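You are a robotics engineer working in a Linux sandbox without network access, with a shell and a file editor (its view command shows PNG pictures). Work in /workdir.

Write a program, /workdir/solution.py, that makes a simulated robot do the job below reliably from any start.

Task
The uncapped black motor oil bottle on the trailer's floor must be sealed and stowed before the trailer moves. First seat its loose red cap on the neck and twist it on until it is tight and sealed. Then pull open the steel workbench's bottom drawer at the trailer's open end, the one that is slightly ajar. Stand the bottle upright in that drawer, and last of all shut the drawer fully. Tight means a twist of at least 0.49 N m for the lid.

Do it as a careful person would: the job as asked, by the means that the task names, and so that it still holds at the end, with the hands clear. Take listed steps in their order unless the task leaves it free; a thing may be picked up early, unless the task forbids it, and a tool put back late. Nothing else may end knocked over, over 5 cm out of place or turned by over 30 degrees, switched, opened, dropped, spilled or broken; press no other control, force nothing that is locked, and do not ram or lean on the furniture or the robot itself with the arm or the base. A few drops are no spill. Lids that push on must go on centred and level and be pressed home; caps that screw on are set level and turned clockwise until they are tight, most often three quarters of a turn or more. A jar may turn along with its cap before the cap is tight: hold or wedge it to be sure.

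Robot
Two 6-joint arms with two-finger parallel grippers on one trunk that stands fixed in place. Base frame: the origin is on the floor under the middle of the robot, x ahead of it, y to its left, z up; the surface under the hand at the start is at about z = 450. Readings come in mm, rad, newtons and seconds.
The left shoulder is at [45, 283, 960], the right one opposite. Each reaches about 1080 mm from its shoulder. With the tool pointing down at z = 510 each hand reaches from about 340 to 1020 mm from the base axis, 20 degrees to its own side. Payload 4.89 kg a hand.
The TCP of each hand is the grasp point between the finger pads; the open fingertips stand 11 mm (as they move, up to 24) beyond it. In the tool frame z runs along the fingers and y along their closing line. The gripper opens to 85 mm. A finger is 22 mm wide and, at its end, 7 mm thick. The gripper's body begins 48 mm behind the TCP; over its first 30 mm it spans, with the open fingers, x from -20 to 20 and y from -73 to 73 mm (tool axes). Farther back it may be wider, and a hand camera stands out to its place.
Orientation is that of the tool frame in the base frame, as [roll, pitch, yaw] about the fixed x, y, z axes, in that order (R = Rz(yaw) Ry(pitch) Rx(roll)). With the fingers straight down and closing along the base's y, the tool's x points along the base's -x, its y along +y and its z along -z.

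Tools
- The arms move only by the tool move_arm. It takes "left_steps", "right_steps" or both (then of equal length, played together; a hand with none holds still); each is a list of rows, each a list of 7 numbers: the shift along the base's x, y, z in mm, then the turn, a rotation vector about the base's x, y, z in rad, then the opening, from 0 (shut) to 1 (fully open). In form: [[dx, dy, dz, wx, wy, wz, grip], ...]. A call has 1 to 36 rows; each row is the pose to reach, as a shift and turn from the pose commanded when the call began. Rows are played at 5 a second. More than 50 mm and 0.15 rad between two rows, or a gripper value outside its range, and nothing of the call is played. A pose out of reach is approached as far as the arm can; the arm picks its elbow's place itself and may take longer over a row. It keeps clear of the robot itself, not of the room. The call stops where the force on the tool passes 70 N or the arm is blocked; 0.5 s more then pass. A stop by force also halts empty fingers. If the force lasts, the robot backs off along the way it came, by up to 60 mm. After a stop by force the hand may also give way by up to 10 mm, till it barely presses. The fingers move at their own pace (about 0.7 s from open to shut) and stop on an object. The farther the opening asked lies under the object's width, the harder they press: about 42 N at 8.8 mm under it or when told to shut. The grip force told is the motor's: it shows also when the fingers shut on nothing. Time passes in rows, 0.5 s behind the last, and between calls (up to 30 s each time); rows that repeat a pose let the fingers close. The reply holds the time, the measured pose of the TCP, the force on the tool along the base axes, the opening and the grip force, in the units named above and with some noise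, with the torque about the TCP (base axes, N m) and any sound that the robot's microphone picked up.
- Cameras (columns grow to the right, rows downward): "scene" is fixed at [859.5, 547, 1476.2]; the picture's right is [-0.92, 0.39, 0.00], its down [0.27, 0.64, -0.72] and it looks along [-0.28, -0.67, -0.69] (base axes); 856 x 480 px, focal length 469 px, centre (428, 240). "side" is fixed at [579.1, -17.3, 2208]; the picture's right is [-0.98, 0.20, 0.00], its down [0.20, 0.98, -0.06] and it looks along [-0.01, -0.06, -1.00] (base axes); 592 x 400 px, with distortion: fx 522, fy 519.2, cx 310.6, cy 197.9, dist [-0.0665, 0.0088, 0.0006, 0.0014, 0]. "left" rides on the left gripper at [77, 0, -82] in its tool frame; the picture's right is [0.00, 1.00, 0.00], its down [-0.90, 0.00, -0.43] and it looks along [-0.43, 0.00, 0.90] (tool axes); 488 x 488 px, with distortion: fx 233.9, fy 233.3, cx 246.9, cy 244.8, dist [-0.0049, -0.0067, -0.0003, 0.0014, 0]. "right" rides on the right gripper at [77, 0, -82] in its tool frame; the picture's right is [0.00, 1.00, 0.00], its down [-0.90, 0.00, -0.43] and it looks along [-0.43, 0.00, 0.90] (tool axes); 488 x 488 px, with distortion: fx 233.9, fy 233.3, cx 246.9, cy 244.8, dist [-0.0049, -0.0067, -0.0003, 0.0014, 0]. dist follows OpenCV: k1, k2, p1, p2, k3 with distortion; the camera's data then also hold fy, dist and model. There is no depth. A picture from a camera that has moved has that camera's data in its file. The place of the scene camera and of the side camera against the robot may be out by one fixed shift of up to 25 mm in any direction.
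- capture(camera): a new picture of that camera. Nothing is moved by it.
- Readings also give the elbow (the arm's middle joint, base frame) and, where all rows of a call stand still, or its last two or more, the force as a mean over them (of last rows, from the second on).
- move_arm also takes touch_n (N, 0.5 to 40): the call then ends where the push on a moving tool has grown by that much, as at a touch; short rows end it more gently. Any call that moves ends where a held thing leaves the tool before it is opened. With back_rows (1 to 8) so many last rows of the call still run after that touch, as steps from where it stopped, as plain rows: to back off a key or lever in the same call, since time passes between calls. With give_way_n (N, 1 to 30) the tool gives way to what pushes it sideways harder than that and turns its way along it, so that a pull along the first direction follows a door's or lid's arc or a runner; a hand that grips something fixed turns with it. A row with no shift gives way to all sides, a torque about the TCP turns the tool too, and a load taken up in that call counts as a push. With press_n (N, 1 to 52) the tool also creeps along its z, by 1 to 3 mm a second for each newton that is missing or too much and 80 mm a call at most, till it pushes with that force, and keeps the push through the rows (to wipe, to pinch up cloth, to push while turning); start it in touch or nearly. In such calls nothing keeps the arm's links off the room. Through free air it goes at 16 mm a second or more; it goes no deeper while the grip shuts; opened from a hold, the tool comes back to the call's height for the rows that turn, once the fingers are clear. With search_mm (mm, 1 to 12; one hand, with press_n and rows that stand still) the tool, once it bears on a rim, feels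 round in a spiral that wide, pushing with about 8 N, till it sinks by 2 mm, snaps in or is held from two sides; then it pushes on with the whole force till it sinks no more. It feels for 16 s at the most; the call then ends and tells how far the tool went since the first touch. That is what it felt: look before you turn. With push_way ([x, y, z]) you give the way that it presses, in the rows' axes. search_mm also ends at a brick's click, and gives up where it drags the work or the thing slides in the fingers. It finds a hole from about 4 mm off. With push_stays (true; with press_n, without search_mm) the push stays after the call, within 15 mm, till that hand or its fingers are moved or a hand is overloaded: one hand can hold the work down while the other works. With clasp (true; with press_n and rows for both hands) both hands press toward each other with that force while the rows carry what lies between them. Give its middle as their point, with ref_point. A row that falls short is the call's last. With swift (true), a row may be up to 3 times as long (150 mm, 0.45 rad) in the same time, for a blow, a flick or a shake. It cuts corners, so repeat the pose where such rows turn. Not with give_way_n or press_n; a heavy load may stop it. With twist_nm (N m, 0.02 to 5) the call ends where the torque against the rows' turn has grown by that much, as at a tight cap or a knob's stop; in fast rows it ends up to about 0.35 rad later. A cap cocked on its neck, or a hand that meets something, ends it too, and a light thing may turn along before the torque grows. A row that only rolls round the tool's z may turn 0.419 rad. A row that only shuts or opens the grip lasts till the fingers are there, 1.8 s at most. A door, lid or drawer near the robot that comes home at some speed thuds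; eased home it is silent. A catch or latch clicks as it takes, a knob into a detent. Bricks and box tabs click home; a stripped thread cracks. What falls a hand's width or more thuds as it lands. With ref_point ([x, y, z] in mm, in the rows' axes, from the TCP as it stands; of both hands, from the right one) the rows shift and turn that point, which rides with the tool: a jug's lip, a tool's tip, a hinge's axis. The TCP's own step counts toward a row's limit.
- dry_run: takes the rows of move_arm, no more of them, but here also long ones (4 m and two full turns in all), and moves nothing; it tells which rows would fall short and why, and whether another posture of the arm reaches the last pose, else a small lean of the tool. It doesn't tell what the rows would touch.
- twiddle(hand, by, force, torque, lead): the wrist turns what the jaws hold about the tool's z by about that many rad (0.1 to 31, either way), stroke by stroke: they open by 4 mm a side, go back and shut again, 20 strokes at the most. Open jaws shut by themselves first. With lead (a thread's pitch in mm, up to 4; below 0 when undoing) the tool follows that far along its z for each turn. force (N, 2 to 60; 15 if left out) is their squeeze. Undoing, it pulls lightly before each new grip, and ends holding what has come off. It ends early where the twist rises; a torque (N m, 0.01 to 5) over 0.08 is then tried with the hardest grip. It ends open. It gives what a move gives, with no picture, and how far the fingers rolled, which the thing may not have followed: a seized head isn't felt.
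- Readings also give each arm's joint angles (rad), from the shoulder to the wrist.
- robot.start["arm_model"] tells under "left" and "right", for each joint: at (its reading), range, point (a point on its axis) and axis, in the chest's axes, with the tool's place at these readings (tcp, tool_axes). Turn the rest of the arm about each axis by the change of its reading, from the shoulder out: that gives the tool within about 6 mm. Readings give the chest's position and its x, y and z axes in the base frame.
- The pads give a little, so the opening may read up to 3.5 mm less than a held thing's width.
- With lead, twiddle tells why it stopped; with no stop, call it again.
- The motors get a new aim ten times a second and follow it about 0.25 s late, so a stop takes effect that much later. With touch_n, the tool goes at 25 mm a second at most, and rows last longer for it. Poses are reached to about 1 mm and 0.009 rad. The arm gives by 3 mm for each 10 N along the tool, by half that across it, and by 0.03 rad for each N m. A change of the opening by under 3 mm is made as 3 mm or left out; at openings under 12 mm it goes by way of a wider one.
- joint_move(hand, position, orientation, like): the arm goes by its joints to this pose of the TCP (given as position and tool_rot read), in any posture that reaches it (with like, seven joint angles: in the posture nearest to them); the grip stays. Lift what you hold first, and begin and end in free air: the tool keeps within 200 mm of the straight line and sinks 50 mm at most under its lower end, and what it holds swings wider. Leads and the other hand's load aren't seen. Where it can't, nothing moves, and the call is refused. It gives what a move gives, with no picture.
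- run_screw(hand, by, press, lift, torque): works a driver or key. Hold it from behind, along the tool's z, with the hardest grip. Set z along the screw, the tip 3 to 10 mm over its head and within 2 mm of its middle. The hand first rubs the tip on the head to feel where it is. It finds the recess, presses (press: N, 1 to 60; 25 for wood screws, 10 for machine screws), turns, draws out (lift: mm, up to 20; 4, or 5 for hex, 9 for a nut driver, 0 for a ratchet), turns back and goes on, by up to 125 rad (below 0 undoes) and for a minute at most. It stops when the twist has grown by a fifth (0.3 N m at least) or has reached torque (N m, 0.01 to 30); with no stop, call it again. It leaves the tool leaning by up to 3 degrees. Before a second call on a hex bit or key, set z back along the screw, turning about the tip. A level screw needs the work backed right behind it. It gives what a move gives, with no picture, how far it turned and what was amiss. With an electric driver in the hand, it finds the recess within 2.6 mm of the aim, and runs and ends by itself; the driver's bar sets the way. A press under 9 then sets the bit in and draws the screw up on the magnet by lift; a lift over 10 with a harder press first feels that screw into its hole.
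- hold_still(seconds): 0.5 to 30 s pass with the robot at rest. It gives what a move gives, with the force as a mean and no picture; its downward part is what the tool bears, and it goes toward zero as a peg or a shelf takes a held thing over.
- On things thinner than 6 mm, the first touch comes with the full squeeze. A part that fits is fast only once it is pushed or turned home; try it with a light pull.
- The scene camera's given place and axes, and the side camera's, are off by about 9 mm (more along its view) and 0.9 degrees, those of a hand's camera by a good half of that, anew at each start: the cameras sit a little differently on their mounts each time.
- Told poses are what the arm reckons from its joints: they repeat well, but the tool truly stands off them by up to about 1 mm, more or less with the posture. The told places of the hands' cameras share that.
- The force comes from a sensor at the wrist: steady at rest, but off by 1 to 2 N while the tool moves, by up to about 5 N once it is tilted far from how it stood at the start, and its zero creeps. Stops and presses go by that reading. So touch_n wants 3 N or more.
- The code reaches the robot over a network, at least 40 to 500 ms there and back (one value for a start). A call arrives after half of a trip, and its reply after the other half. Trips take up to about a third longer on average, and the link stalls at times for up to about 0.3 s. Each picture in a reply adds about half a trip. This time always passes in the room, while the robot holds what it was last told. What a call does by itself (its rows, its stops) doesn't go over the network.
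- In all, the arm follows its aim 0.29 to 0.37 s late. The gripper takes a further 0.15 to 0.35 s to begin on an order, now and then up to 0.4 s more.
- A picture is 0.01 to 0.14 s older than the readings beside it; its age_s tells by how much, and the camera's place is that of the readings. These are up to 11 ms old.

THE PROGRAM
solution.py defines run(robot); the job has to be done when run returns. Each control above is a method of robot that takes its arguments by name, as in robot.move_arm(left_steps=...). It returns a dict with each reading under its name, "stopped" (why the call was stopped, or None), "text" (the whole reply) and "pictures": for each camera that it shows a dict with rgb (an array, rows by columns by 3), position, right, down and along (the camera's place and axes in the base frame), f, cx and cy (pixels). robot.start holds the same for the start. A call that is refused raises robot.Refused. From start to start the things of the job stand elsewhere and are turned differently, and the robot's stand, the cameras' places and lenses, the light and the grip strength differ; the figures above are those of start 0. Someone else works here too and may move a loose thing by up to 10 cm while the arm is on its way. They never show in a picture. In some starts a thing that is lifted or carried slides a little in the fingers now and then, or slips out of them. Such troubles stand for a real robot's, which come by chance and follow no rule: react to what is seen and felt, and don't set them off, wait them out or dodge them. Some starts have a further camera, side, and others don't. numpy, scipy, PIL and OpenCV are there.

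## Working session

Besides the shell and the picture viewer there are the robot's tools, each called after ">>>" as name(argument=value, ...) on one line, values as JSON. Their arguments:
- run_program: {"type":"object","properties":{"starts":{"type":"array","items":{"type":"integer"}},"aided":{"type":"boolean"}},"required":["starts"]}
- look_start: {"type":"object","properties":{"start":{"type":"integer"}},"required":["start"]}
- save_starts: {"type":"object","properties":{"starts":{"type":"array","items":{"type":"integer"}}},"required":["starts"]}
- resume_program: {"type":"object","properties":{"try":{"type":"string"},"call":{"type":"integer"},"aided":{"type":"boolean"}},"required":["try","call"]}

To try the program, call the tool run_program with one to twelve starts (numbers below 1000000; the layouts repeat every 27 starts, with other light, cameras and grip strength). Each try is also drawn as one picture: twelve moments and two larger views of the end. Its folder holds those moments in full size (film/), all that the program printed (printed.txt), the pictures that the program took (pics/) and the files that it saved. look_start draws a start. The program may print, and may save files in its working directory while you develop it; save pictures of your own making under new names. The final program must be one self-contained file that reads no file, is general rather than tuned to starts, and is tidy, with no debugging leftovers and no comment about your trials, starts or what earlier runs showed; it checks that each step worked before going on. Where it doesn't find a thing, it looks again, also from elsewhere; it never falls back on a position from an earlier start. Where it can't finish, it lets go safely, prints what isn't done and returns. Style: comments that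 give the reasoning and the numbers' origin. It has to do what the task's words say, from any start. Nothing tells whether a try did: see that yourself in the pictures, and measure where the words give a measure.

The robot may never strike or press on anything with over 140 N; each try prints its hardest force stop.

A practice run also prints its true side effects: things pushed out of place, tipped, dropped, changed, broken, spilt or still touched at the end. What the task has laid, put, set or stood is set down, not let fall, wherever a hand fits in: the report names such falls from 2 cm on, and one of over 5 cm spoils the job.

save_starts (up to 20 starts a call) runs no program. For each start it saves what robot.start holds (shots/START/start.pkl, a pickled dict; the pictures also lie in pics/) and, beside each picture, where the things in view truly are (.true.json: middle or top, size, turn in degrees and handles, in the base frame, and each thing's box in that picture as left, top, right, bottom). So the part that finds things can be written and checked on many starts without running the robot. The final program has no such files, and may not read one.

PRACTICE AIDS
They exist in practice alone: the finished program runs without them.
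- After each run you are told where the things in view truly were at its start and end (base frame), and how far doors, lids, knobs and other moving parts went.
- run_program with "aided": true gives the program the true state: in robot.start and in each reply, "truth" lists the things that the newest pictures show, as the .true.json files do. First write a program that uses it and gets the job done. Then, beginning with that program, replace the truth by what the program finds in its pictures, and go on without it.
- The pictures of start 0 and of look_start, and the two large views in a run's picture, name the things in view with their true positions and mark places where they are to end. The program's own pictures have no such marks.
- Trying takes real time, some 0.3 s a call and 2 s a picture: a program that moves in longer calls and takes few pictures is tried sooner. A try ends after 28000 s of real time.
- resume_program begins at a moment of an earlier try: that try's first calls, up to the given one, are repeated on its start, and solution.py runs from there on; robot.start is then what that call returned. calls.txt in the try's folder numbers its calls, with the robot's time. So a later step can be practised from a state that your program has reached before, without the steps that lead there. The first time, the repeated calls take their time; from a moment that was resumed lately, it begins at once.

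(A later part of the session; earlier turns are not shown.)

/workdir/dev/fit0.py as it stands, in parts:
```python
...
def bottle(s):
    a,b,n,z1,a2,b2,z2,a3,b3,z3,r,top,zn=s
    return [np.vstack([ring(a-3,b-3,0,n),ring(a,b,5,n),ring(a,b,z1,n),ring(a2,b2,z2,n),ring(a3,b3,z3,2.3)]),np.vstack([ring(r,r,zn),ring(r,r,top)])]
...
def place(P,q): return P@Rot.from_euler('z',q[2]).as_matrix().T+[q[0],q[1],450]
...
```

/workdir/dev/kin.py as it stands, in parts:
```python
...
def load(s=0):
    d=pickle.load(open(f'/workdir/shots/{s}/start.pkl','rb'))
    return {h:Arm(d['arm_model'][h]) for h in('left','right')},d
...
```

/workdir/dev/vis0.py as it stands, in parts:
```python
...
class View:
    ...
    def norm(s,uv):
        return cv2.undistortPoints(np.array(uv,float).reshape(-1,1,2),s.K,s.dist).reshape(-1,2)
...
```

```bash
mkdir -p /workdir/dev && cd /workdir/dev && cat > p1_base.py <<'E'
"""Cap the motor oil bottle, stand it in the workbench's ajar drawer and shut the drawer.

The left hand does the work, and its camera does all the looking: it comes close, and its
mounting error can be worked out from the floor. The right hand holds the bottle against
the twist. Lengths are in mm, places in the base frame. The sizes of the bottle, the cap
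and the drawer were measured on the things themselves; where they stand is always looked up.
"""
import itertools

import cv2
import numpy as np
from scipy.ndimage import gaussian_filter1d, map_coordinates, maximum_filter
from scipy.optimize import least_squares
from scipy.spatial.transform import Rotation

FLOOR = 450.0                                     # the trailer's floor, as the task gives it
FLOOR_X, FLOOR_Y = (290, 950), (-330, 480)        # its open part within the hands' reach

BOTTLE_HEIGHT, BOTTLE_RADIUS = 223.0, 60.0        # the radius is that of its footprint
BOTTLE_THICKNESS, NECK_WIDTH = 56.0, 33.5         # as the gripper reads them
BOTTLE_WEIGHT = 8.7                               # N
CAP_HEIGHT, CAP_RADIUS, CAP_WIDTH = 22.0, 19.2, 39.0
CAP_OVERLAP = 15.0                                # a seated cap covers this much of the neck

BAR_LENGTH, BAR_DEPTH, BAR_HEIGHT = 475.0, 18.0, 10.0    # the drawer's handle
DRAWER_RIM, DRAWER_FLOOR = 20.0, -225.0           # above the handle's middle
DRAWER_SIDE, DRAWER_FRONT = -12.0, -38.0          # inner walls, from the handle's near end

TIGHT = 0.49                                      # N m, from the task
FULL_OPENING = 85.0
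TIP = 24.0                                        # half-shut fingertips, beyond the TCP


class Trouble(Exception):
    """A step did not turn out as it should."""


def heading(degrees):
    """The level unit vector that points this far counter-clockwise of the base's x."""
    return np.array([np.cos(np.radians(degrees)), np.sin(np.radians(degrees)), 0.0])


def at_height(place, z):
    return np.array([place[0], place[1], z], float)


def apart(a, b):
    """The distance between two places, seen from above."""
    return float(np.hypot(a[0] - b[0], a[1] - b[1]))


def apart_from_line(place, start, end):
    """The distance of a place from the stretch between start and end, seen from above."""
    way = end[:2] - start[:2]
    share = np.clip((place[:2] - start[:2]) @ way / max(way @ way, 1e-6), 0, 1)
    return apart(place, start[:2] + share * way)


# ------------------------------------------------------------------------------- the hands

FINGERS_DOWN = Rotation.from_matrix(np.diag([-1.0, 1.0, -1.0]))


def attitude(yaw, lean=0.0, toward=0.0):
    """Fingers down, turned by yaw, then tipped by lean to point toward a heading (degrees).

    Kept as (tip about x, tip about y, yaw) in rad. The yaw does not wrap, so blending two
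    attitudes never sends the wrist the wrong way round into its stop. At yaw 0 the fingers
    close along y and the camera is on the robot's side of the hand.
    """
    return np.radians([*(lean * heading(toward - 90)[:2]), yaw])


def rotation(att):
    return Rotation.from_rotvec([att[0], att[1], 0]) * Rotation.from_rotvec([0, 0, att[2]]) * FINGERS_DOWN


class Hand:
    """One arm, moved to absolute poses, with its newest readings."""

    def __init__(self, robot, side):
        self.robot, self.side = robot, side
        self.att, self.grip = np.zeros(3), 1.0
        self._read(robot.start)

    def _read(self, reply):
        self.place, self.force, self.torque, self.joints = (
            np.array(reply[f"{self.side}_{name}"], float)
            for name in ("position", "ft_force", "ft_torque", "joint angles"))
        self.opening, self.stopped = reply[f"{self.side}_opening"], reply["stopped"]
        turned = Rotation.from_euler("xyz", reply[f"{self.side}_tool_rot"])
        self.axes = turned.as_matrix()
        fingers = self.axes[:, 2]
        tip = np.cross([0, 0, -1], fingers)
        tip *= np.arccos(np.clip(-fingers[2], -1, 1)) / max(np.linalg.norm(tip), 1e-9)
        yaw = (Rotation.from_rotvec(-tip) * turned * FINGERS_DOWN.inv()).as_rotvec()[2]
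        self.att = np.array([tip[0], tip[1], self.att[2] + (yaw - self.att[2] + np.pi) % (2 * np.pi) - np.pi])

    def play(self, rows, **options):
        """Play rows of shift and turn; True if they ran to their end."""
        steps = [[*map(float, row), self.grip] for row in rows]
        self._read(self.robot.move_arm(**{f"{self.side}_steps": steps}, **options))
        return not self.stopped

    def _go(self, place, att, step, turn, **options):
        # Rows start from the measured pose, which makes up for the sag under a load. A call
        # has 36 rows at most, and is kept under a half turn so that the yaw can be followed.
        while True:
            shift = np.zeros(3) if place is None else place - self.place
            swing = np.zeros(3) if att is None else att - self.att
            angle = np.linalg.norm(swing[:2]) + abs(swing[2])
            count = int(np.ceil(max(np.linalg.norm(shift) / step, angle / turn, 1)))
            shares = np.arange(1, min(count, 36 if angle < 3 else int(2.4 / turn), 36) + 1) / count
            aim, back = self.place + shift * shares[-1], rotation(self.att).inv()
            goal = rotation(self.att + swing * shares[-1])
            rows = [[*(shift * s), *(rotation(self.att + swing * s) * back).as_rotvec()] for s in shares]
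            if not self.play(rows, **options):
                return False
            if np.linalg.norm(self.place - aim) > 15 or (goal * rotation(self.att).inv()).magnitude() > 0.1:
                raise Trouble(f"the {self.side} hand can't reach {aim.round()}")
            if shares[-1] == 1:
                return True

    def move(self, place=None, att=None, step=40.0, turn=0.14):
        """Go straight to a pose, by step mm and turn rad a row at most."""
        if not self._go(place, att, step, turn):
            raise Trouble(f"the {self.side} hand was {self.stopped}")

    def feel(self, place, force, step=5.0):
        """Go toward a place; True if a touch of that many N ended the move."""
        return not self._go(place, None, step, 0.14, touch_n=force)

    def set_opening(self, width):
        """Open or shut the fingers where the hand stands; 0 squeezes as hard as they can."""
        self.grip = min(width / FULL_OPENING, 1.0)
        self.play([np.zeros(6)] * 3)

    def rest(self, seconds=0.5):
        """Stand still, for a steady reading of the force."""
        self._read(self.robot.hold_still(seconds=seconds))

    def holds(self, width):
        """Whether the fingers stand on something that wide (the pads give up to 3.5 mm)."""
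        return abs(self.opening - width) < 4


E
cat > p2_vision.py <<'E'
# ---------------------------------------------------------------------------------- seeing

class Shot:
    """One picture of the left hand's camera, with the means to measure in it."""

    def __init__(self, picture, hand, error):
        u, _, v = np.linalg.svd(np.c_[picture["right"], picture["down"], picture["along"]])
        self.told_place, self.told_axes = np.array(picture["position"], float), u @ v
        self.focal = np.array([picture["f"], picture.get("fy", picture["f"])])
        self.centre = np.array([picture["cx"], picture["cy"]])
        self.dist = picture.get("dist", np.zeros(5))
        self.tcp, self.tool, self.opening = hand.place, hand.axes, hand.opening
        self.correct(error)

        self.rgb = cv2.GaussianBlur(picture["rgb"].astype(np.float32), (0, 0), 0.8)
        r, g, b = self.rgb.transpose(2, 0, 1)
        self.size = np.array(r.shape[::-1])
        self.bright = np.log(r + g + b + 10)
        # Wood has its green midway between its red and blue, however orange it is; the cap hasn't.
        self.red = (r + b - 2 * g) / (r + g + b + 20)
        # Wood stays warm even in shadow, the black bottle and its label don't: 0 on the
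        # floor, toward 1 on the bottle. Taken against the floor, the exposure drops out.
        warmth, seen = self.sample(r - b, grid(FLOOR_X, FLOOR_Y, FLOOR, 20))
        self.cool = 1 - (r - b) / max(np.median(warmth[seen]) if seen.any() else 0, 5)

    def correct(self, error):
        """Apply the mounting error: a shift and a turn in the camera's own axes."""
        self.place = self.told_place + self.told_axes @ error[:3]
        self.axes = self.told_axes @ Rotation.from_rotvec(error[3:]).as_matrix()

    def project(self, points):
        local = (points - self.place) @ self.axes
        x, y = (local[..., k] / np.maximum(local[..., 2], 1) for k in (0, 1))
        k1, k2, p1, p2, k3 = self.dist
        rr = np.minimum(x * x + y * y, 3)          # 3 lies beyond the picture's corners
        gain = 1 + rr * (k1 + rr * (k2 + rr * k3))
        bent = np.stack([x * gain + 2 * p1 * x * y + p2 * (rr + 2 * x * x),
                         y * gain + 2 * p2 * x * y + p1 * (rr + 2 * y * y)], -1)
        return bent * self.focal + self.centre

    def sees(self, points, pixels):
        """Which points lie in the picture and not behind the hand's own fingers or body."""
        seen = ((points - self.place) @ self.axes[:, 2] > 1) & ((pixels > 4) & (pixels < self.size - 5)).all(-1)
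        eye, rays = (self.place - self.tcp) @ self.tool, (points - self.place) @ self.tool
        tips = np.interp(self.opening, [40, FULL_OPENING], [TIP, 11]) + 5
        for x in (-14, 0, 14):                     # the fingers' two flanks and their middle
            length = (x - eye[0]) / np.minimum(rays[..., 0], -1e-6)
            y, z = eye[1] + length * rays[..., 1], eye[2] + length * rays[..., 2]
            seen &= (z > tips) | ((abs(y) < self.opening / 2 - 4) & (z > -25))
        return seen

    def sample(self, image, points):
        """An image's values at points in space, and which of them are seen."""
        pixels = self.project(points)
        values = map_coordinates(image, [pixels[..., 1], pixels[..., 0]], order=1, mode="nearest")
        return values, self.sees(points, pixels)


def grid(xs, ys, z, cell):
    """Points on a level plane, in rows of equal y."""
    x, y = np.meshgrid(np.arange(*xs, cell, dtype=float), np.arange(*ys, cell, dtype=float))
    return np.stack([x, y, np.full_like(x, z)], -1)


def floor_matches(first, second, points, reach):
    """Where patches of one floor map lie in another: (place, other place, weighting) each."""
    (a, a_seen), (b, b_seen) = first, second
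    half, cell = 20, points[0, 1, 0] - points[0, 0, 0]
    wide = half + reach
    for row, col in itertools.product(range(wide, a.shape[0] - wide, half), range(wide, a.shape[1] - wide, half)):
        patch = np.s_[row - half:row + half + 1, col - half:col + half + 1]
        window = np.s_[row - wide:row + wide + 1, col - wide:col + wide + 1]
        if not (a_seen[patch].all() and b_seen[window].all()):
            continue
        likeness = cv2.matchTemplate(b[window], a[patch], cv2.TM_CCOEFF_NORMED)
        _, top, _, (u, v) = cv2.minMaxLoc(likeness)
        if top < 0.6 or not (0 < u < 2 * reach and 0 < v < 2 * reach):
            continue
        n = likeness[v - 1:v + 2, u - 1:u + 2].astype(float)
        slope = np.array([n[1, 2] - n[1, 0], n[2, 1] - n[0, 1]]) / 2
        skew = (n[2, 2] + n[0, 0] - n[0, 2] - n[2, 0]) / 4
        bend = -np.array([[n[1, 2] + n[1, 0] - 2 * top, skew], [skew, n[2, 1] + n[0, 1] - 2 * top]])
        if np.linalg.eigvalsh(bend)[0] > 0.002:
            # The peak's shape tells in which direction the match is sure: across a seam, not along it.
            shift = (np.array([u, v]) - reach + np.linalg.solve(bend, slope)) * cell
            yield points[row, col], points[row, col] + [*shift, 0], np.linalg.cholesky(bend / np.trace(bend))


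def mounting_error(shots):
    """The camera's mounting error that makes the floor's grain agree between the shots."""
    points = grid(FLOOR_X, FLOOR_Y, FLOOR, 2)
    spread = np.array([10, 10, 10, 0.02, 0.02, 0.02])     # about twice what the task states

    def grain(shot):
        values, seen = shot.sample(shot.bright, points)
        weight = seen.astype(np.float32)
        fine, broad = (cv2.GaussianBlur(values * weight, (0, 0), s) / (cv2.GaussianBlur(weight, (0, 0), s) + 1e-6)
                       for s in (1.2, 6))
        return (fine - broad) * weight, seen

    def on_floor(shot, rays):
        rays = rays @ shot.axes.T
        return (shot.place + rays * (FLOOR - shot.place[2]) / rays[:, 2:])[:, :2]

    def misfit(error, pairs):
        for shot in shots:
            shot.correct(error)
        gaps = [np.einsum("nk,nkl->nl", on_floor(a, a_rays) - on_floor(b, b_rays), weights).ravel()
                for a, a_rays, b, b_rays, weights in pairs]
        return np.concatenate(gaps + [error / spread])

    error = np.zeros(6)
    for reach, loss in ((14, "soft_l1"), (4, "cauchy")):   # cells of 2 mm: a wide search, then a fine one
        pairs = []
        for (a, a_map), (b, b_map) in itertools.combinations([(shot, grain(shot)) for shot in shots], 2):
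            matches = list(floor_matches(a_map, b_map, points, reach))
            if matches:
                here, there, weights = map(np.array, zip(*matches))
                pairs.append((a, (here - a.place) @ a.axes, b, (there - b.place) @ b.axes, weights))
        if sum(len(pair[-1]) for pair in pairs) < 60:      # ten matches for each unknown
            raise Trouble("the floor shows too little grain to set the camera right")
        error = least_squares(misfit, error, args=(pairs,), loss=loss, f_scale=0.6, x_scale=spread).x
        misfit(error, [])
    return error


def ring(a, b, z, squareness=2.0):
    """A level superellipse with the half axes a and b."""
    angle = np.linspace(0, 2 * np.pi, 48, endpoint=False)
    c, s = np.cos(angle), np.sin(angle)
    radius = (abs(c) ** squareness + abs(s) ** squareness) ** (-1 / squareness)
    return np.c_[a * radius * c, b * radius * s, np.full(48, z)]


# Each shape is a list of convex parts, given by points on them.
BODY = np.vstack([ring(55, 25.5, 0, 4), ring(58, 28.5, 5, 4), ring(58, 28.5, 146, 4),
                  ring(55.9, 26.8, 155, 4), ring(26, 21.3, 189, 2.3)])
CAP = np.vstack([ring(CAP_RADIUS, CAP_RADIUS, 0), ring(CAP_RADIUS, CAP_RADIUS, CAP_HEIGHT - 1.5),
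                 ring(CAP_RADIUS - 1.5, CAP_RADIUS - 1.5, CAP_HEIGHT)])
BOTTLE = [BODY, np.vstack([ring(16.5, 16.5, 185), ring(16.5, 16.5, 212)])]
BAR = np.array([[x, y * BAR_DEPTH / 2, z * BAR_HEIGHT / 2]
                for x in np.linspace(0, BAR_LENGTH, 20) for y in (-1, 1) for z in (-1, 1)])


def posed(points, pose):
    """Points of a shape that stands at pose: x, y, z and its turn about the vertical in rad."""
    return Rotation.from_rotvec([0, 0, pose[3]]).apply(points) + pose[:3]


def outline(shot, parts, pose):
    """A shape's seen outline, every 2.5 px: its points on the shape and the outward normals."""
    pixels = [shot.project(posed(part, pose)).astype(np.float32) for part in parts]
    hulls = [cv2.convexHull(p, returnPoints=False).ravel() for p in pixels]
    points, normals = [], []
    for k, (part, hull) in enumerate(zip(parts, hulls)):
        ends = np.roll(hull, -1)
        sides = pixels[k][ends] - pixels[k][hull]
        lengths = np.hypot(*sides.T)
        starts = np.cumsum(lengths) - lengths
        along = np.linspace(0, lengths.sum(), int(min(lengths.sum() / 2.5, 1000)), endpoint=False)
        side = np.searchsorted(starts, along, "right") - 1
        share = ((along - starts[side]) / lengths[side])[:, None]
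        rim = part[hull[side]] * (1 - share) + part[ends[side]] * share
        rim_pixels = shot.project(posed(rim, pose))
        keep = shot.sees(posed(rim, pose), rim_pixels)
        for other in set(range(len(parts))) - {k}:
            keep &= [cv2.pointPolygonTest(pixels[other][hulls[other]], tuple(p), True) < -1 for p in rim_pixels]
        points.append(rim[keep])
        normals.append((sides[side][:, ::-1] * [1, -1] / lengths[side, None])[keep])
    return np.concatenate(points), np.concatenate(normals)


def falling_edges(image, pixels, normals, reach):
    """Where an image falls most steeply along each normal, within reach px, and by how much a px."""
    steps = np.arange(-reach - 3, reach + 3.01, 0.5)
    line = pixels[:, None] + steps[:, None] * normals[:, None]
    profile = map_coordinates(image, [line[..., 1], line[..., 0]], order=1, mode="nearest")
    fall = -2 * gaussian_filter1d(profile, 1.5, axis=1, order=1)
    best, row = fall[:, 6:-6].argmax(1) + 6, np.arange(len(pixels))
    a, b, c = (fall[row, best + k] for k in (-1, 0, 1))
    offset = steps[best] + 0.25 * np.clip((a - c) / np.minimum(a - 2 * b + c, -1e-9), -2, 2)
    return pixels + offset[:, None] * normals, b


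def fit(shots, parts, pose, feature, free, reaches=(6, 3, 2), hidden=None):
    """Move a shape till its outline lies on the edges of a feature that is high on it.

    free lists the entries of the pose that may change; hidden(shot, points) tells what
    something else covers. Returns the pose and the share of the outline that has an edge.
    """
    pose, free = np.array(pose, float), list(free)
    firm = {"cool": 0.1, "red": 0.05, "bright": 0.08}[feature]     # a clear edge's fall a px

    def misfit(values, edges):
        pose[free] = values
        return np.concatenate([((shot.project(posed(points, pose)) - found) * normals).sum(1) * weight
                               for shot, points, normals, found, weight in edges])

    for reach in reaches:
        edges = []
        for shot in shots:
            points, normals = outline(shot, parts, pose)
            if hidden and len(points):
                shown = ~hidden(shot, posed(points, pose))
                points, normals = points[shown], normals[shown]
            if len(points) >= 10:
                found, fall = falling_edges(getattr(shot, feature), shot.project(posed(points, pose)), normals, reach)
                edges.append((shot, points, normals, found, np.clip(fall / firm, 0, 1)))
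        if not edges:
            return pose, 0.0
        best = least_squares(misfit, pose[free], args=(edges,), loss="cauchy", f_scale=reach / 4,
                             x_scale=np.array([1, 1, 1, 0.02])[free], max_nfev=12)
        pose[free] = best.x
    weights = np.concatenate([edge[-1] for edge in edges])
    return pose, float(np.mean((weights > 0.4) & (abs(best.fun) < weights)))


def mean_under(shots, feature, heights, kernel, cell):
    """A map of the floor: a feature's mean under a kernel, laid on planes at some heights."""
    total = weight = 0
    for shot, z in itertools.product(shots, heights):
        values, seen = shot.sample(np.clip(getattr(shot, feature), -1, 0.8), grid(FLOOR_X, FLOOR_Y, FLOOR + z, cell))
        total, weight = total + values * seen, weight + seen.astype(np.float32)
    total, weight = (cv2.filter2D(m, -1, kernel.astype(np.float32), borderType=cv2.BORDER_CONSTANT)
                     for m in (total, weight))
    enough = weight > 0.4 * kernel.sum() * len(heights)
    return np.where(enough, total / np.maximum(weight, 1), np.nan)


def peaks(score, cell, count):
    """The places on the floor where a map is highest, best first, with its value there."""
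    score = np.nan_to_num(score, nan=-1)
    rows, cols = np.nonzero(score == maximum_filter(score, int(60 / cell)))
    order = np.argsort(-score[rows, cols])[:count]
    return [(FLOOR_X[0] + cols[k] * cell, FLOOR_Y[0] + rows[k] * cell, score[rows[k], cols[k]]) for k in order]


def spot_cap(shots):
    """The pose of the cap on the floor, or None: a red disc with nothing red around it."""
    radius = np.hypot(*np.mgrid[-45:46:3, -45:46:3])
    disc, around = (mean_under(shots, "red", [CAP_HEIGHT / 2], kernel, 3)
                    for kernel in (radius < 14, (radius > 33) & (radius < 45)))
    x, y, contrast = peaks(disc - around, 3, 1)[0]
    if contrast < 0.08:
        return None
    pose, support = fit(shots, [CAP], [x, y, FLOOR, 0], "red", (0, 1))
    return pose if support > 0.5 else None


def spot_bottle(shots):
    """The pose of the bottle that stands on the floor, or None: a cool column on warm wood."""
    y, x = np.mgrid[-130:131:5, -130:131:5]
    column = mean_under(shots, "cool", (10, 50, 90, 130, 170), np.hypot(x, y) < 30, 5)
    around = mean_under(shots, "cool", [0], (np.hypot(x, y) > 90) & (np.hypot(x, y) < 130), 5)
    best = None, 0.5
    for x, y, contrast in peaks(column - around, 5, 2):
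        if contrast > 0.2:
            trials = [fit(shots, BOTTLE, [x, y, FLOOR, turn], "cool", (0, 1, 3), (14, 9, 5, 3, 2))
                      for turn in np.radians([0, 45, 90, 135])]
            best = max([best] + trials, key=lambda trial: trial[1])
    return best[0]


E
cat > t6.py <<'E'
import pickle,time,numpy as np,types,sys
exec(open('p1_base.py').read()+open('p2_vision.py').read())
np.set_printoptions(precision=2,suppress=True,linewidth=200)
def shot(p,err=np.zeros(6)):
    h=types.SimpleNamespace(place=p['left_pose'][0],axes=p['left_pose'][1],opening=p['left_opening']); return Shot(p,h,err)
C=pickle.load(open('cal007.pkl','rb'))
if __name__=='__main__':
  for s in C:
    P=pickle.load(open(f'../runs/007_start{s}/mypics.pkl','rb'))
    b=[t for p in P for t in p['truth'] if t['name']=='motor oil bottle'][0]; b=np.array([*b['centre'][:2],450,np.radians(b['yaw'])])
    print(s,C[s][:3],np.degrees(C[s][3:6]))
    for sub in ([0,1,2,3,4,5,6],[0,1,3,4,6],[0,1,3,6],[1,2,3,6]):
        t=time.time(); e=mounting_error([shot(P[i]) for i in sub]); print('   ',sub,e[:3],np.degrees(e[3:]),round(time.time()-t,1))
    e=mounting_error([shot(P[i]) for i in [0,1,3,4,6]])
    for i in range(10):
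        S=shot(P[i],e); t=time.time(); q=spot_bottle([S]); t1=time.time(); c=spot_cap([S])
        print('   ',i,None if q is None else np.r_[(q-b)[:2],(np.degrees(q[3]-b[3])+90)%180-90],None if c is None else c[:2],round(t1-t,2),round(time.time()-t1,2))
E
python3 t6.py
```

```text
0 [4.1  1.59 4.49] [-0.13 -0.03  0.28]
    [0, 1, 2, 3, 4, 5, 6] [3.8  1.19 4.5 ] [-0.16  0.    0.27] 2.2
    [0, 1, 3, 4, 6] [4.5  1.45 4.42] [-0.14 -0.06  0.29] 1.0
    [0, 1, 3, 6] [4.4  1.34 4.37] [-0.15 -0.05  0.29] 0.6
    [1, 2, 3, 6] [4.18 1.04 4.52] [-0.17 -0.04  0.2 ] 0.6
    0 [-1.03  0.06  0.33] [499.07 249.25] 0.22 0.04
    1 [-1.22 -0.26  0.84] [498.41 249.37] 0.2 0.04
    2 None [498.78 249.97] 0.23 0.04
    3 [-0.4   0.1   0.41] [499.1  249.33] 0.21 0.03
    4 [-0.47 -0.13  0.13] [499.15 249.54] 0.2 0.03
    5 [-0.03  0.25  0.36] [499.36 249.5 ] 0.2 0.03
    6 None [498.53 249.12] 0.23 0.03
    7 None [498.96 249.91] 0.25 0.04
    8 [ 0.14 -0.19  0.67] [499.68 249.57] 0.25 0.03
    9 None [499.28 249.34] 0.23 0.04
1 [ 0.11 -1.14 -0.65] [ 0.03  0.32 -0.21]
    [0, 1, 2, 3, 4, 5, 6] [-0.08 -1.13 -0.38] [ 0.05  0.34 -0.23] 2.1
    [0, 1, 3, 4, 6] [-0.16 -0.82 -0.01] [ 0.08  0.35 -0.2 ] 1.0
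    [0, 1, 3, 6] [-0.07 -1.08 -0.71] [ 0.04  0.36 -0.24] 0.6
    [1, 2, 3, 6] [ 0.25 -1.06 -0.87] [ 0.04  0.33 -0.28] 0.6
    0 None [500.15 249.08] 0.22 0.04
    1 None [500.4  249.44] 0.2 0.04
    2 None [500.09 249.43] 0.23 0.04
    3 None [500.35 249.54] 0.22 0.04
    4 None [499.81 249.27] 0.21 0.04
    5 None [500.33 248.63] 0.22 0.04
    6 [ 0.05 -1.05  0.38] [499.34 249.33] 0.19 0.04
    7 None [500.06 249.92] 0.29 0.04
    8 [0.1  0.66 0.22] [500.28 249.29] 0.16 0.05
    9 None [499.51 249.41] 0.27 0.04
3 [-2.07  0.27  0.92] [-0.18  0.05 -0.18]
    [0, 1, 2, 3, 4, 5, 6] [-2.21  0.11  0.48] [-0.21  0.06 -0.17] 2.1
    [0, 1, 3, 4, 6] [-2.58  0.07  0.38] [-0.21  0.09 -0.16] 1.0
    [0, 1, 3, 6] [-2.32  0.29  0.71] [-0.18  0.06 -0.15] 0.6
    [1, 2, 3, 6] [-2.1   0.49  0.18] [-0.16  0.04 -0.18] 0.6
    0 [-1.81 -0.44 -0.18] [498.49 249.35] 0.19 0.03
    1 [-1.19 -0.81 -1.12] [499.09 249.57] 0.19 0.03
    2 [-1.69 -1.07 -1.47] [498.95 249.06] 0.18 0.03
    3 [-0.7  -0.17  0.09] [499.29 249.2 ] 0.21 0.03
    4 [-0.31 -0.55 -0.38] [499.51 249.71] 0.19 0.03
    5 [-0.73  0.3  -0.01] [499.5  249.29] 0.2 0.03
    6 None [498.39 249.18] 0.23 0.03
    7 None [499.03 249.74] 0.27 0.03
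    8 [-0.8   0.4  -0.15] [499.62 250.17] 0.25 0.03
    9 None [500.11 250.54] 0.22 0.03
6 [-4.79  0.78 -7.34] [ 0.13 -0.1  -0.06]
    [0, 1, 2, 3, 4, 5, 6] [-4.88  0.79 -7.49] [ 0.12 -0.1  -0.05] 2.1
    [0, 1, 3, 4, 6] [-4.92  0.82 -7.5 ] [ 0.13 -0.09 -0.06] 0.9
    [0, 1, 3, 6] [-4.88  0.76 -7.21] [ 0.13 -0.1  -0.05] 0.6
    [1, 2, 3, 6] [-4.68  0.4  -7.25] [ 0.09 -0.12 -0.07] 0.6
    0 [-0.78 -1.04  0.24] [499.65 248.96] 0.19 0.03
    1 None [500.02 248.77] 0.19 0.03
    2 [ 0.04 -0.24  0.23] [499.74 248.71] 0.19 0.03
    3 None [500.34 248.95] 0.21 0.03
    4 None [500.45 249.49] 0.18 0.03
    5 None [500.08 249.02] 0.19 0.03
    6 [ 2.96 -3.7   0.7 ] [498.89 248.72] 0.22 0.03
    7 None [499.99 249.19] 0.29 0.03
    8 [ 0.52 -1.14  0.25] [500.39 248.8 ] 0.22 0.03
    9 None [499.98 249.09] 0.24 0.04
13 [ 7.31 -3.4  -2.57] [-0.18  0.08  0.08]
    [0, 1, 2, 3, 4, 5, 6] [ 6.96 -4.15 -2.24] [-0.22  0.12  0.06] 2.2
    [0, 1, 3, 4, 6] [ 7.14 -3.68 -2.14] [-0.18  0.1   0.06] 1.0
    [0, 1, 3, 6] [ 7.02 -3.79 -2.36] [-0.19  0.11  0.07] 0.6
    [1, 2, 3, 6] [ 6.95 -4.32 -2.84] [-0.25  0.12  0.  ] 0.6
    0 [-1.29  0.03  1.35] [499.14 249.09] 0.19 0.03
    1 [-2.08  0.05  1.28] [498.7 249.4] 0.2 0.03
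    2 [-1.38 -0.26  0.9 ] [498.74 249.91] 0.19 0.03
    3 [-1.22 -0.33  0.72] [499.3  249.19] 0.21 0.03
    4 [-1.   -0.65  0.34] [499.06 249.82] 0.22 0.04
    5 [-1.09 -0.61  0.95] [499.02 249.5 ] 0.21 0.03
    6 None [498.07 250.77] 0.22 0.04
    7 None [499.63 250.87] 0.16 0.04
    8 [-0.28 -0.17  0.61] None 0.24 0.03
    9 None [498.99 249.91] 0.24 0.03
20 [-3.62 -5.1  -0.5 ] [0.29 0.27 0.09]
    [0, 1, 2, 3, 4, 5, 6] [-3.83 -5.62 -0.06] [0.27 0.3  0.06] 2.3
    [0, 1, 3, 4, 6] [-3.41 -5.32 -0.27] [0.29 0.26 0.07] 1.0
    [0, 1, 3, 6] [-3.33 -5.45 -0.33] [0.28 0.24 0.09] 0.6
    [1, 2, 3, 6] [-3.49 -6.04 -0.44] [0.22 0.26 0.03] 0.6
    0 None [498.69 249.83] 0.18 0.04
    1 None [498.63 249.75] 0.23 0.04
    2 None [498.87 250.56] 0.22 0.04
    3 None [498.9  249.74] 0.21 0.03
    4 None [498.93 250.18] 0.21 0.03
    5 [ 306.23 -329.24   15.09] [498.98 250.11] 0.2 0.03
    6 None [498.22 250.09] 0.21 0.03
    7 None [500.88 252.48] 0.13 0.03
    8 [-0.66  0.43 -0.83] [500.05 250.89] 0.26 0.04
    9 None [498.54 251.32] 0.25 0.04
```

```bash
cd /workdir/dev && cat > t7.py <<'E'
from t6 import *
ims=[]
for s in (0,1,6,20):
    P=pickle.load(open(f'../runs/007_start{s}/mypics.pkl','rb'))
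    b=[t for p in P for t in p['truth'] if t['name']=='motor oil bottle'][0]; b=np.array([*b['centre'][:2],450,np.radians(b['yaw'])])
    row=[]
    for i in (0,2,3,7,8):
        S=shot(P[i],C[s][:6]); shots=[S]
        y, x = np.mgrid[-130:131:5, -130:131:5]
        column = mean_under(shots, "cool", (10, 50, 90, 130, 170), np.hypot(x, y) < 30, 5)
        around = mean_under(shots, "cool", [0], (np.hypot(x, y) > 90) & (np.hypot(x, y) < 130), 5)
        q,sup=fit(shots,BOTTLE,b,'cool',(0,1,3),(3,2))
        print(s,i,b[:2],np.array(peaks(column-around,5,3)).ravel(),'support',round(sup,2),(q-b)[:2])
        im=cv2.applyColorMap(np.clip(S.cool*127+100,0,255).astype(np.uint8),cv2.COLORMAP_TURBO)
        row.append(cv2.resize(im,(390,390)))
    ims.append(np.hstack(row))
cv2.imwrite('/tmp/m.png',np.vstack(ims))
E
python3 t7.py
```

```text
0 0 [631. 198.] [635.   205.     0.76 550.   475.     0.56 800.   475.     0.31] support 0.86 [-0.94 -0.12]
0 2 [631. 198.] [ 695.    250.      0.82  600.    460.      0.57  670.   -330.      0.24] support 0.96 [-1.15 -0.14]
0 3 [631. 198.] [620.   210.     0.87 290.    80.     0.42 305.   395.     0.35] support 0.69 [-0.67  0.01]
0 7 [631. 198.] [660.   225.     0.48 615.   230.     0.46 495.   455.     0.39] support 0.71 [-0.76  0.12]
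0 8 [631. 198.] [620.   210.     0.75 620.   435.     0.41 830.   280.     0.27] support 0.8 [ 0.03 -0.48]
1 0 [438.  90.] [595.   450.     0.56 810.   475.     0.34 425.   115.     0.28] support 0.49 [ 0.62 -0.37]
1 2 [438.  90.] [ 590.    460.      0.62  435.    110.      0.32  670.   -330.      0.25] support 0.54 [-0.32 -0.41]
1 3 [438.  90.] [605.   395.     0.31 455.   125.     0.26 305.   400.     0.24] support 0.45 [1.69 0.14]
1 7 [438.  90.] [ 295.    270.      0.31  440.    130.      0.23  310.   -155.      0.2 ] support 0.6 [0.6  0.13]
1 8 [438.  90.] [440.    85.     0.38 300.   270.     0.19 290.    10.     0.19] support 0.54 [-0.08  0.62]
6 0 [518.  69.] [550.   475.     0.5  530.    50.     0.43 820.   475.     0.31] support 0.51 [-0.74 -0.97]
6 2 [518.  69.] [595.   460.     0.52 525.    55.     0.44 815.   235.     0.18] support 0.68 [ 0.05 -0.17]
6 3 [518.  69.] [300.   395.     0.39 525.    40.     0.32 290.    95.     0.27] support 0.42 [ 0.74 -0.11]
6 7 [518.  69.] [550.    95.     0.26 295.   155.     0.21 315.   250.     0.19] support 0.64 [-0.65 -0.32]
6 8 [518.  69.] [510.    75.     0.47 815.   205.     0.3  290.   100.     0.27] support 0.62 [ 0.53 -1.03]
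20 0 [381. -46.] [ 590.    475.      0.48  365.    -35.      0.39  670.   -330.      0.35] support 0.36 [0.98 0.23]
20 2 [381. -46.] [ 595.    460.      0.47  355.    -30.      0.4   665.   -330.      0.36] support 0.31 [1.35 0.62]
20 3 [381. -46.] [300.   395.     0.6  290.   330.     0.54 300.   140.     0.49] support 0.64 [-0.35  0.81]
20 7 [381. -46.] [ 385.    -65.      0.3   290.    140.      0.18  300.   -250.      0.18] support 0.66 [0.06 0.44]
20 8 [381. -46.] [ 375.    -50.      0.43  290.   -135.      0.26  295.    150.      0.25] support 0.58 [-0.5   0.76]
```

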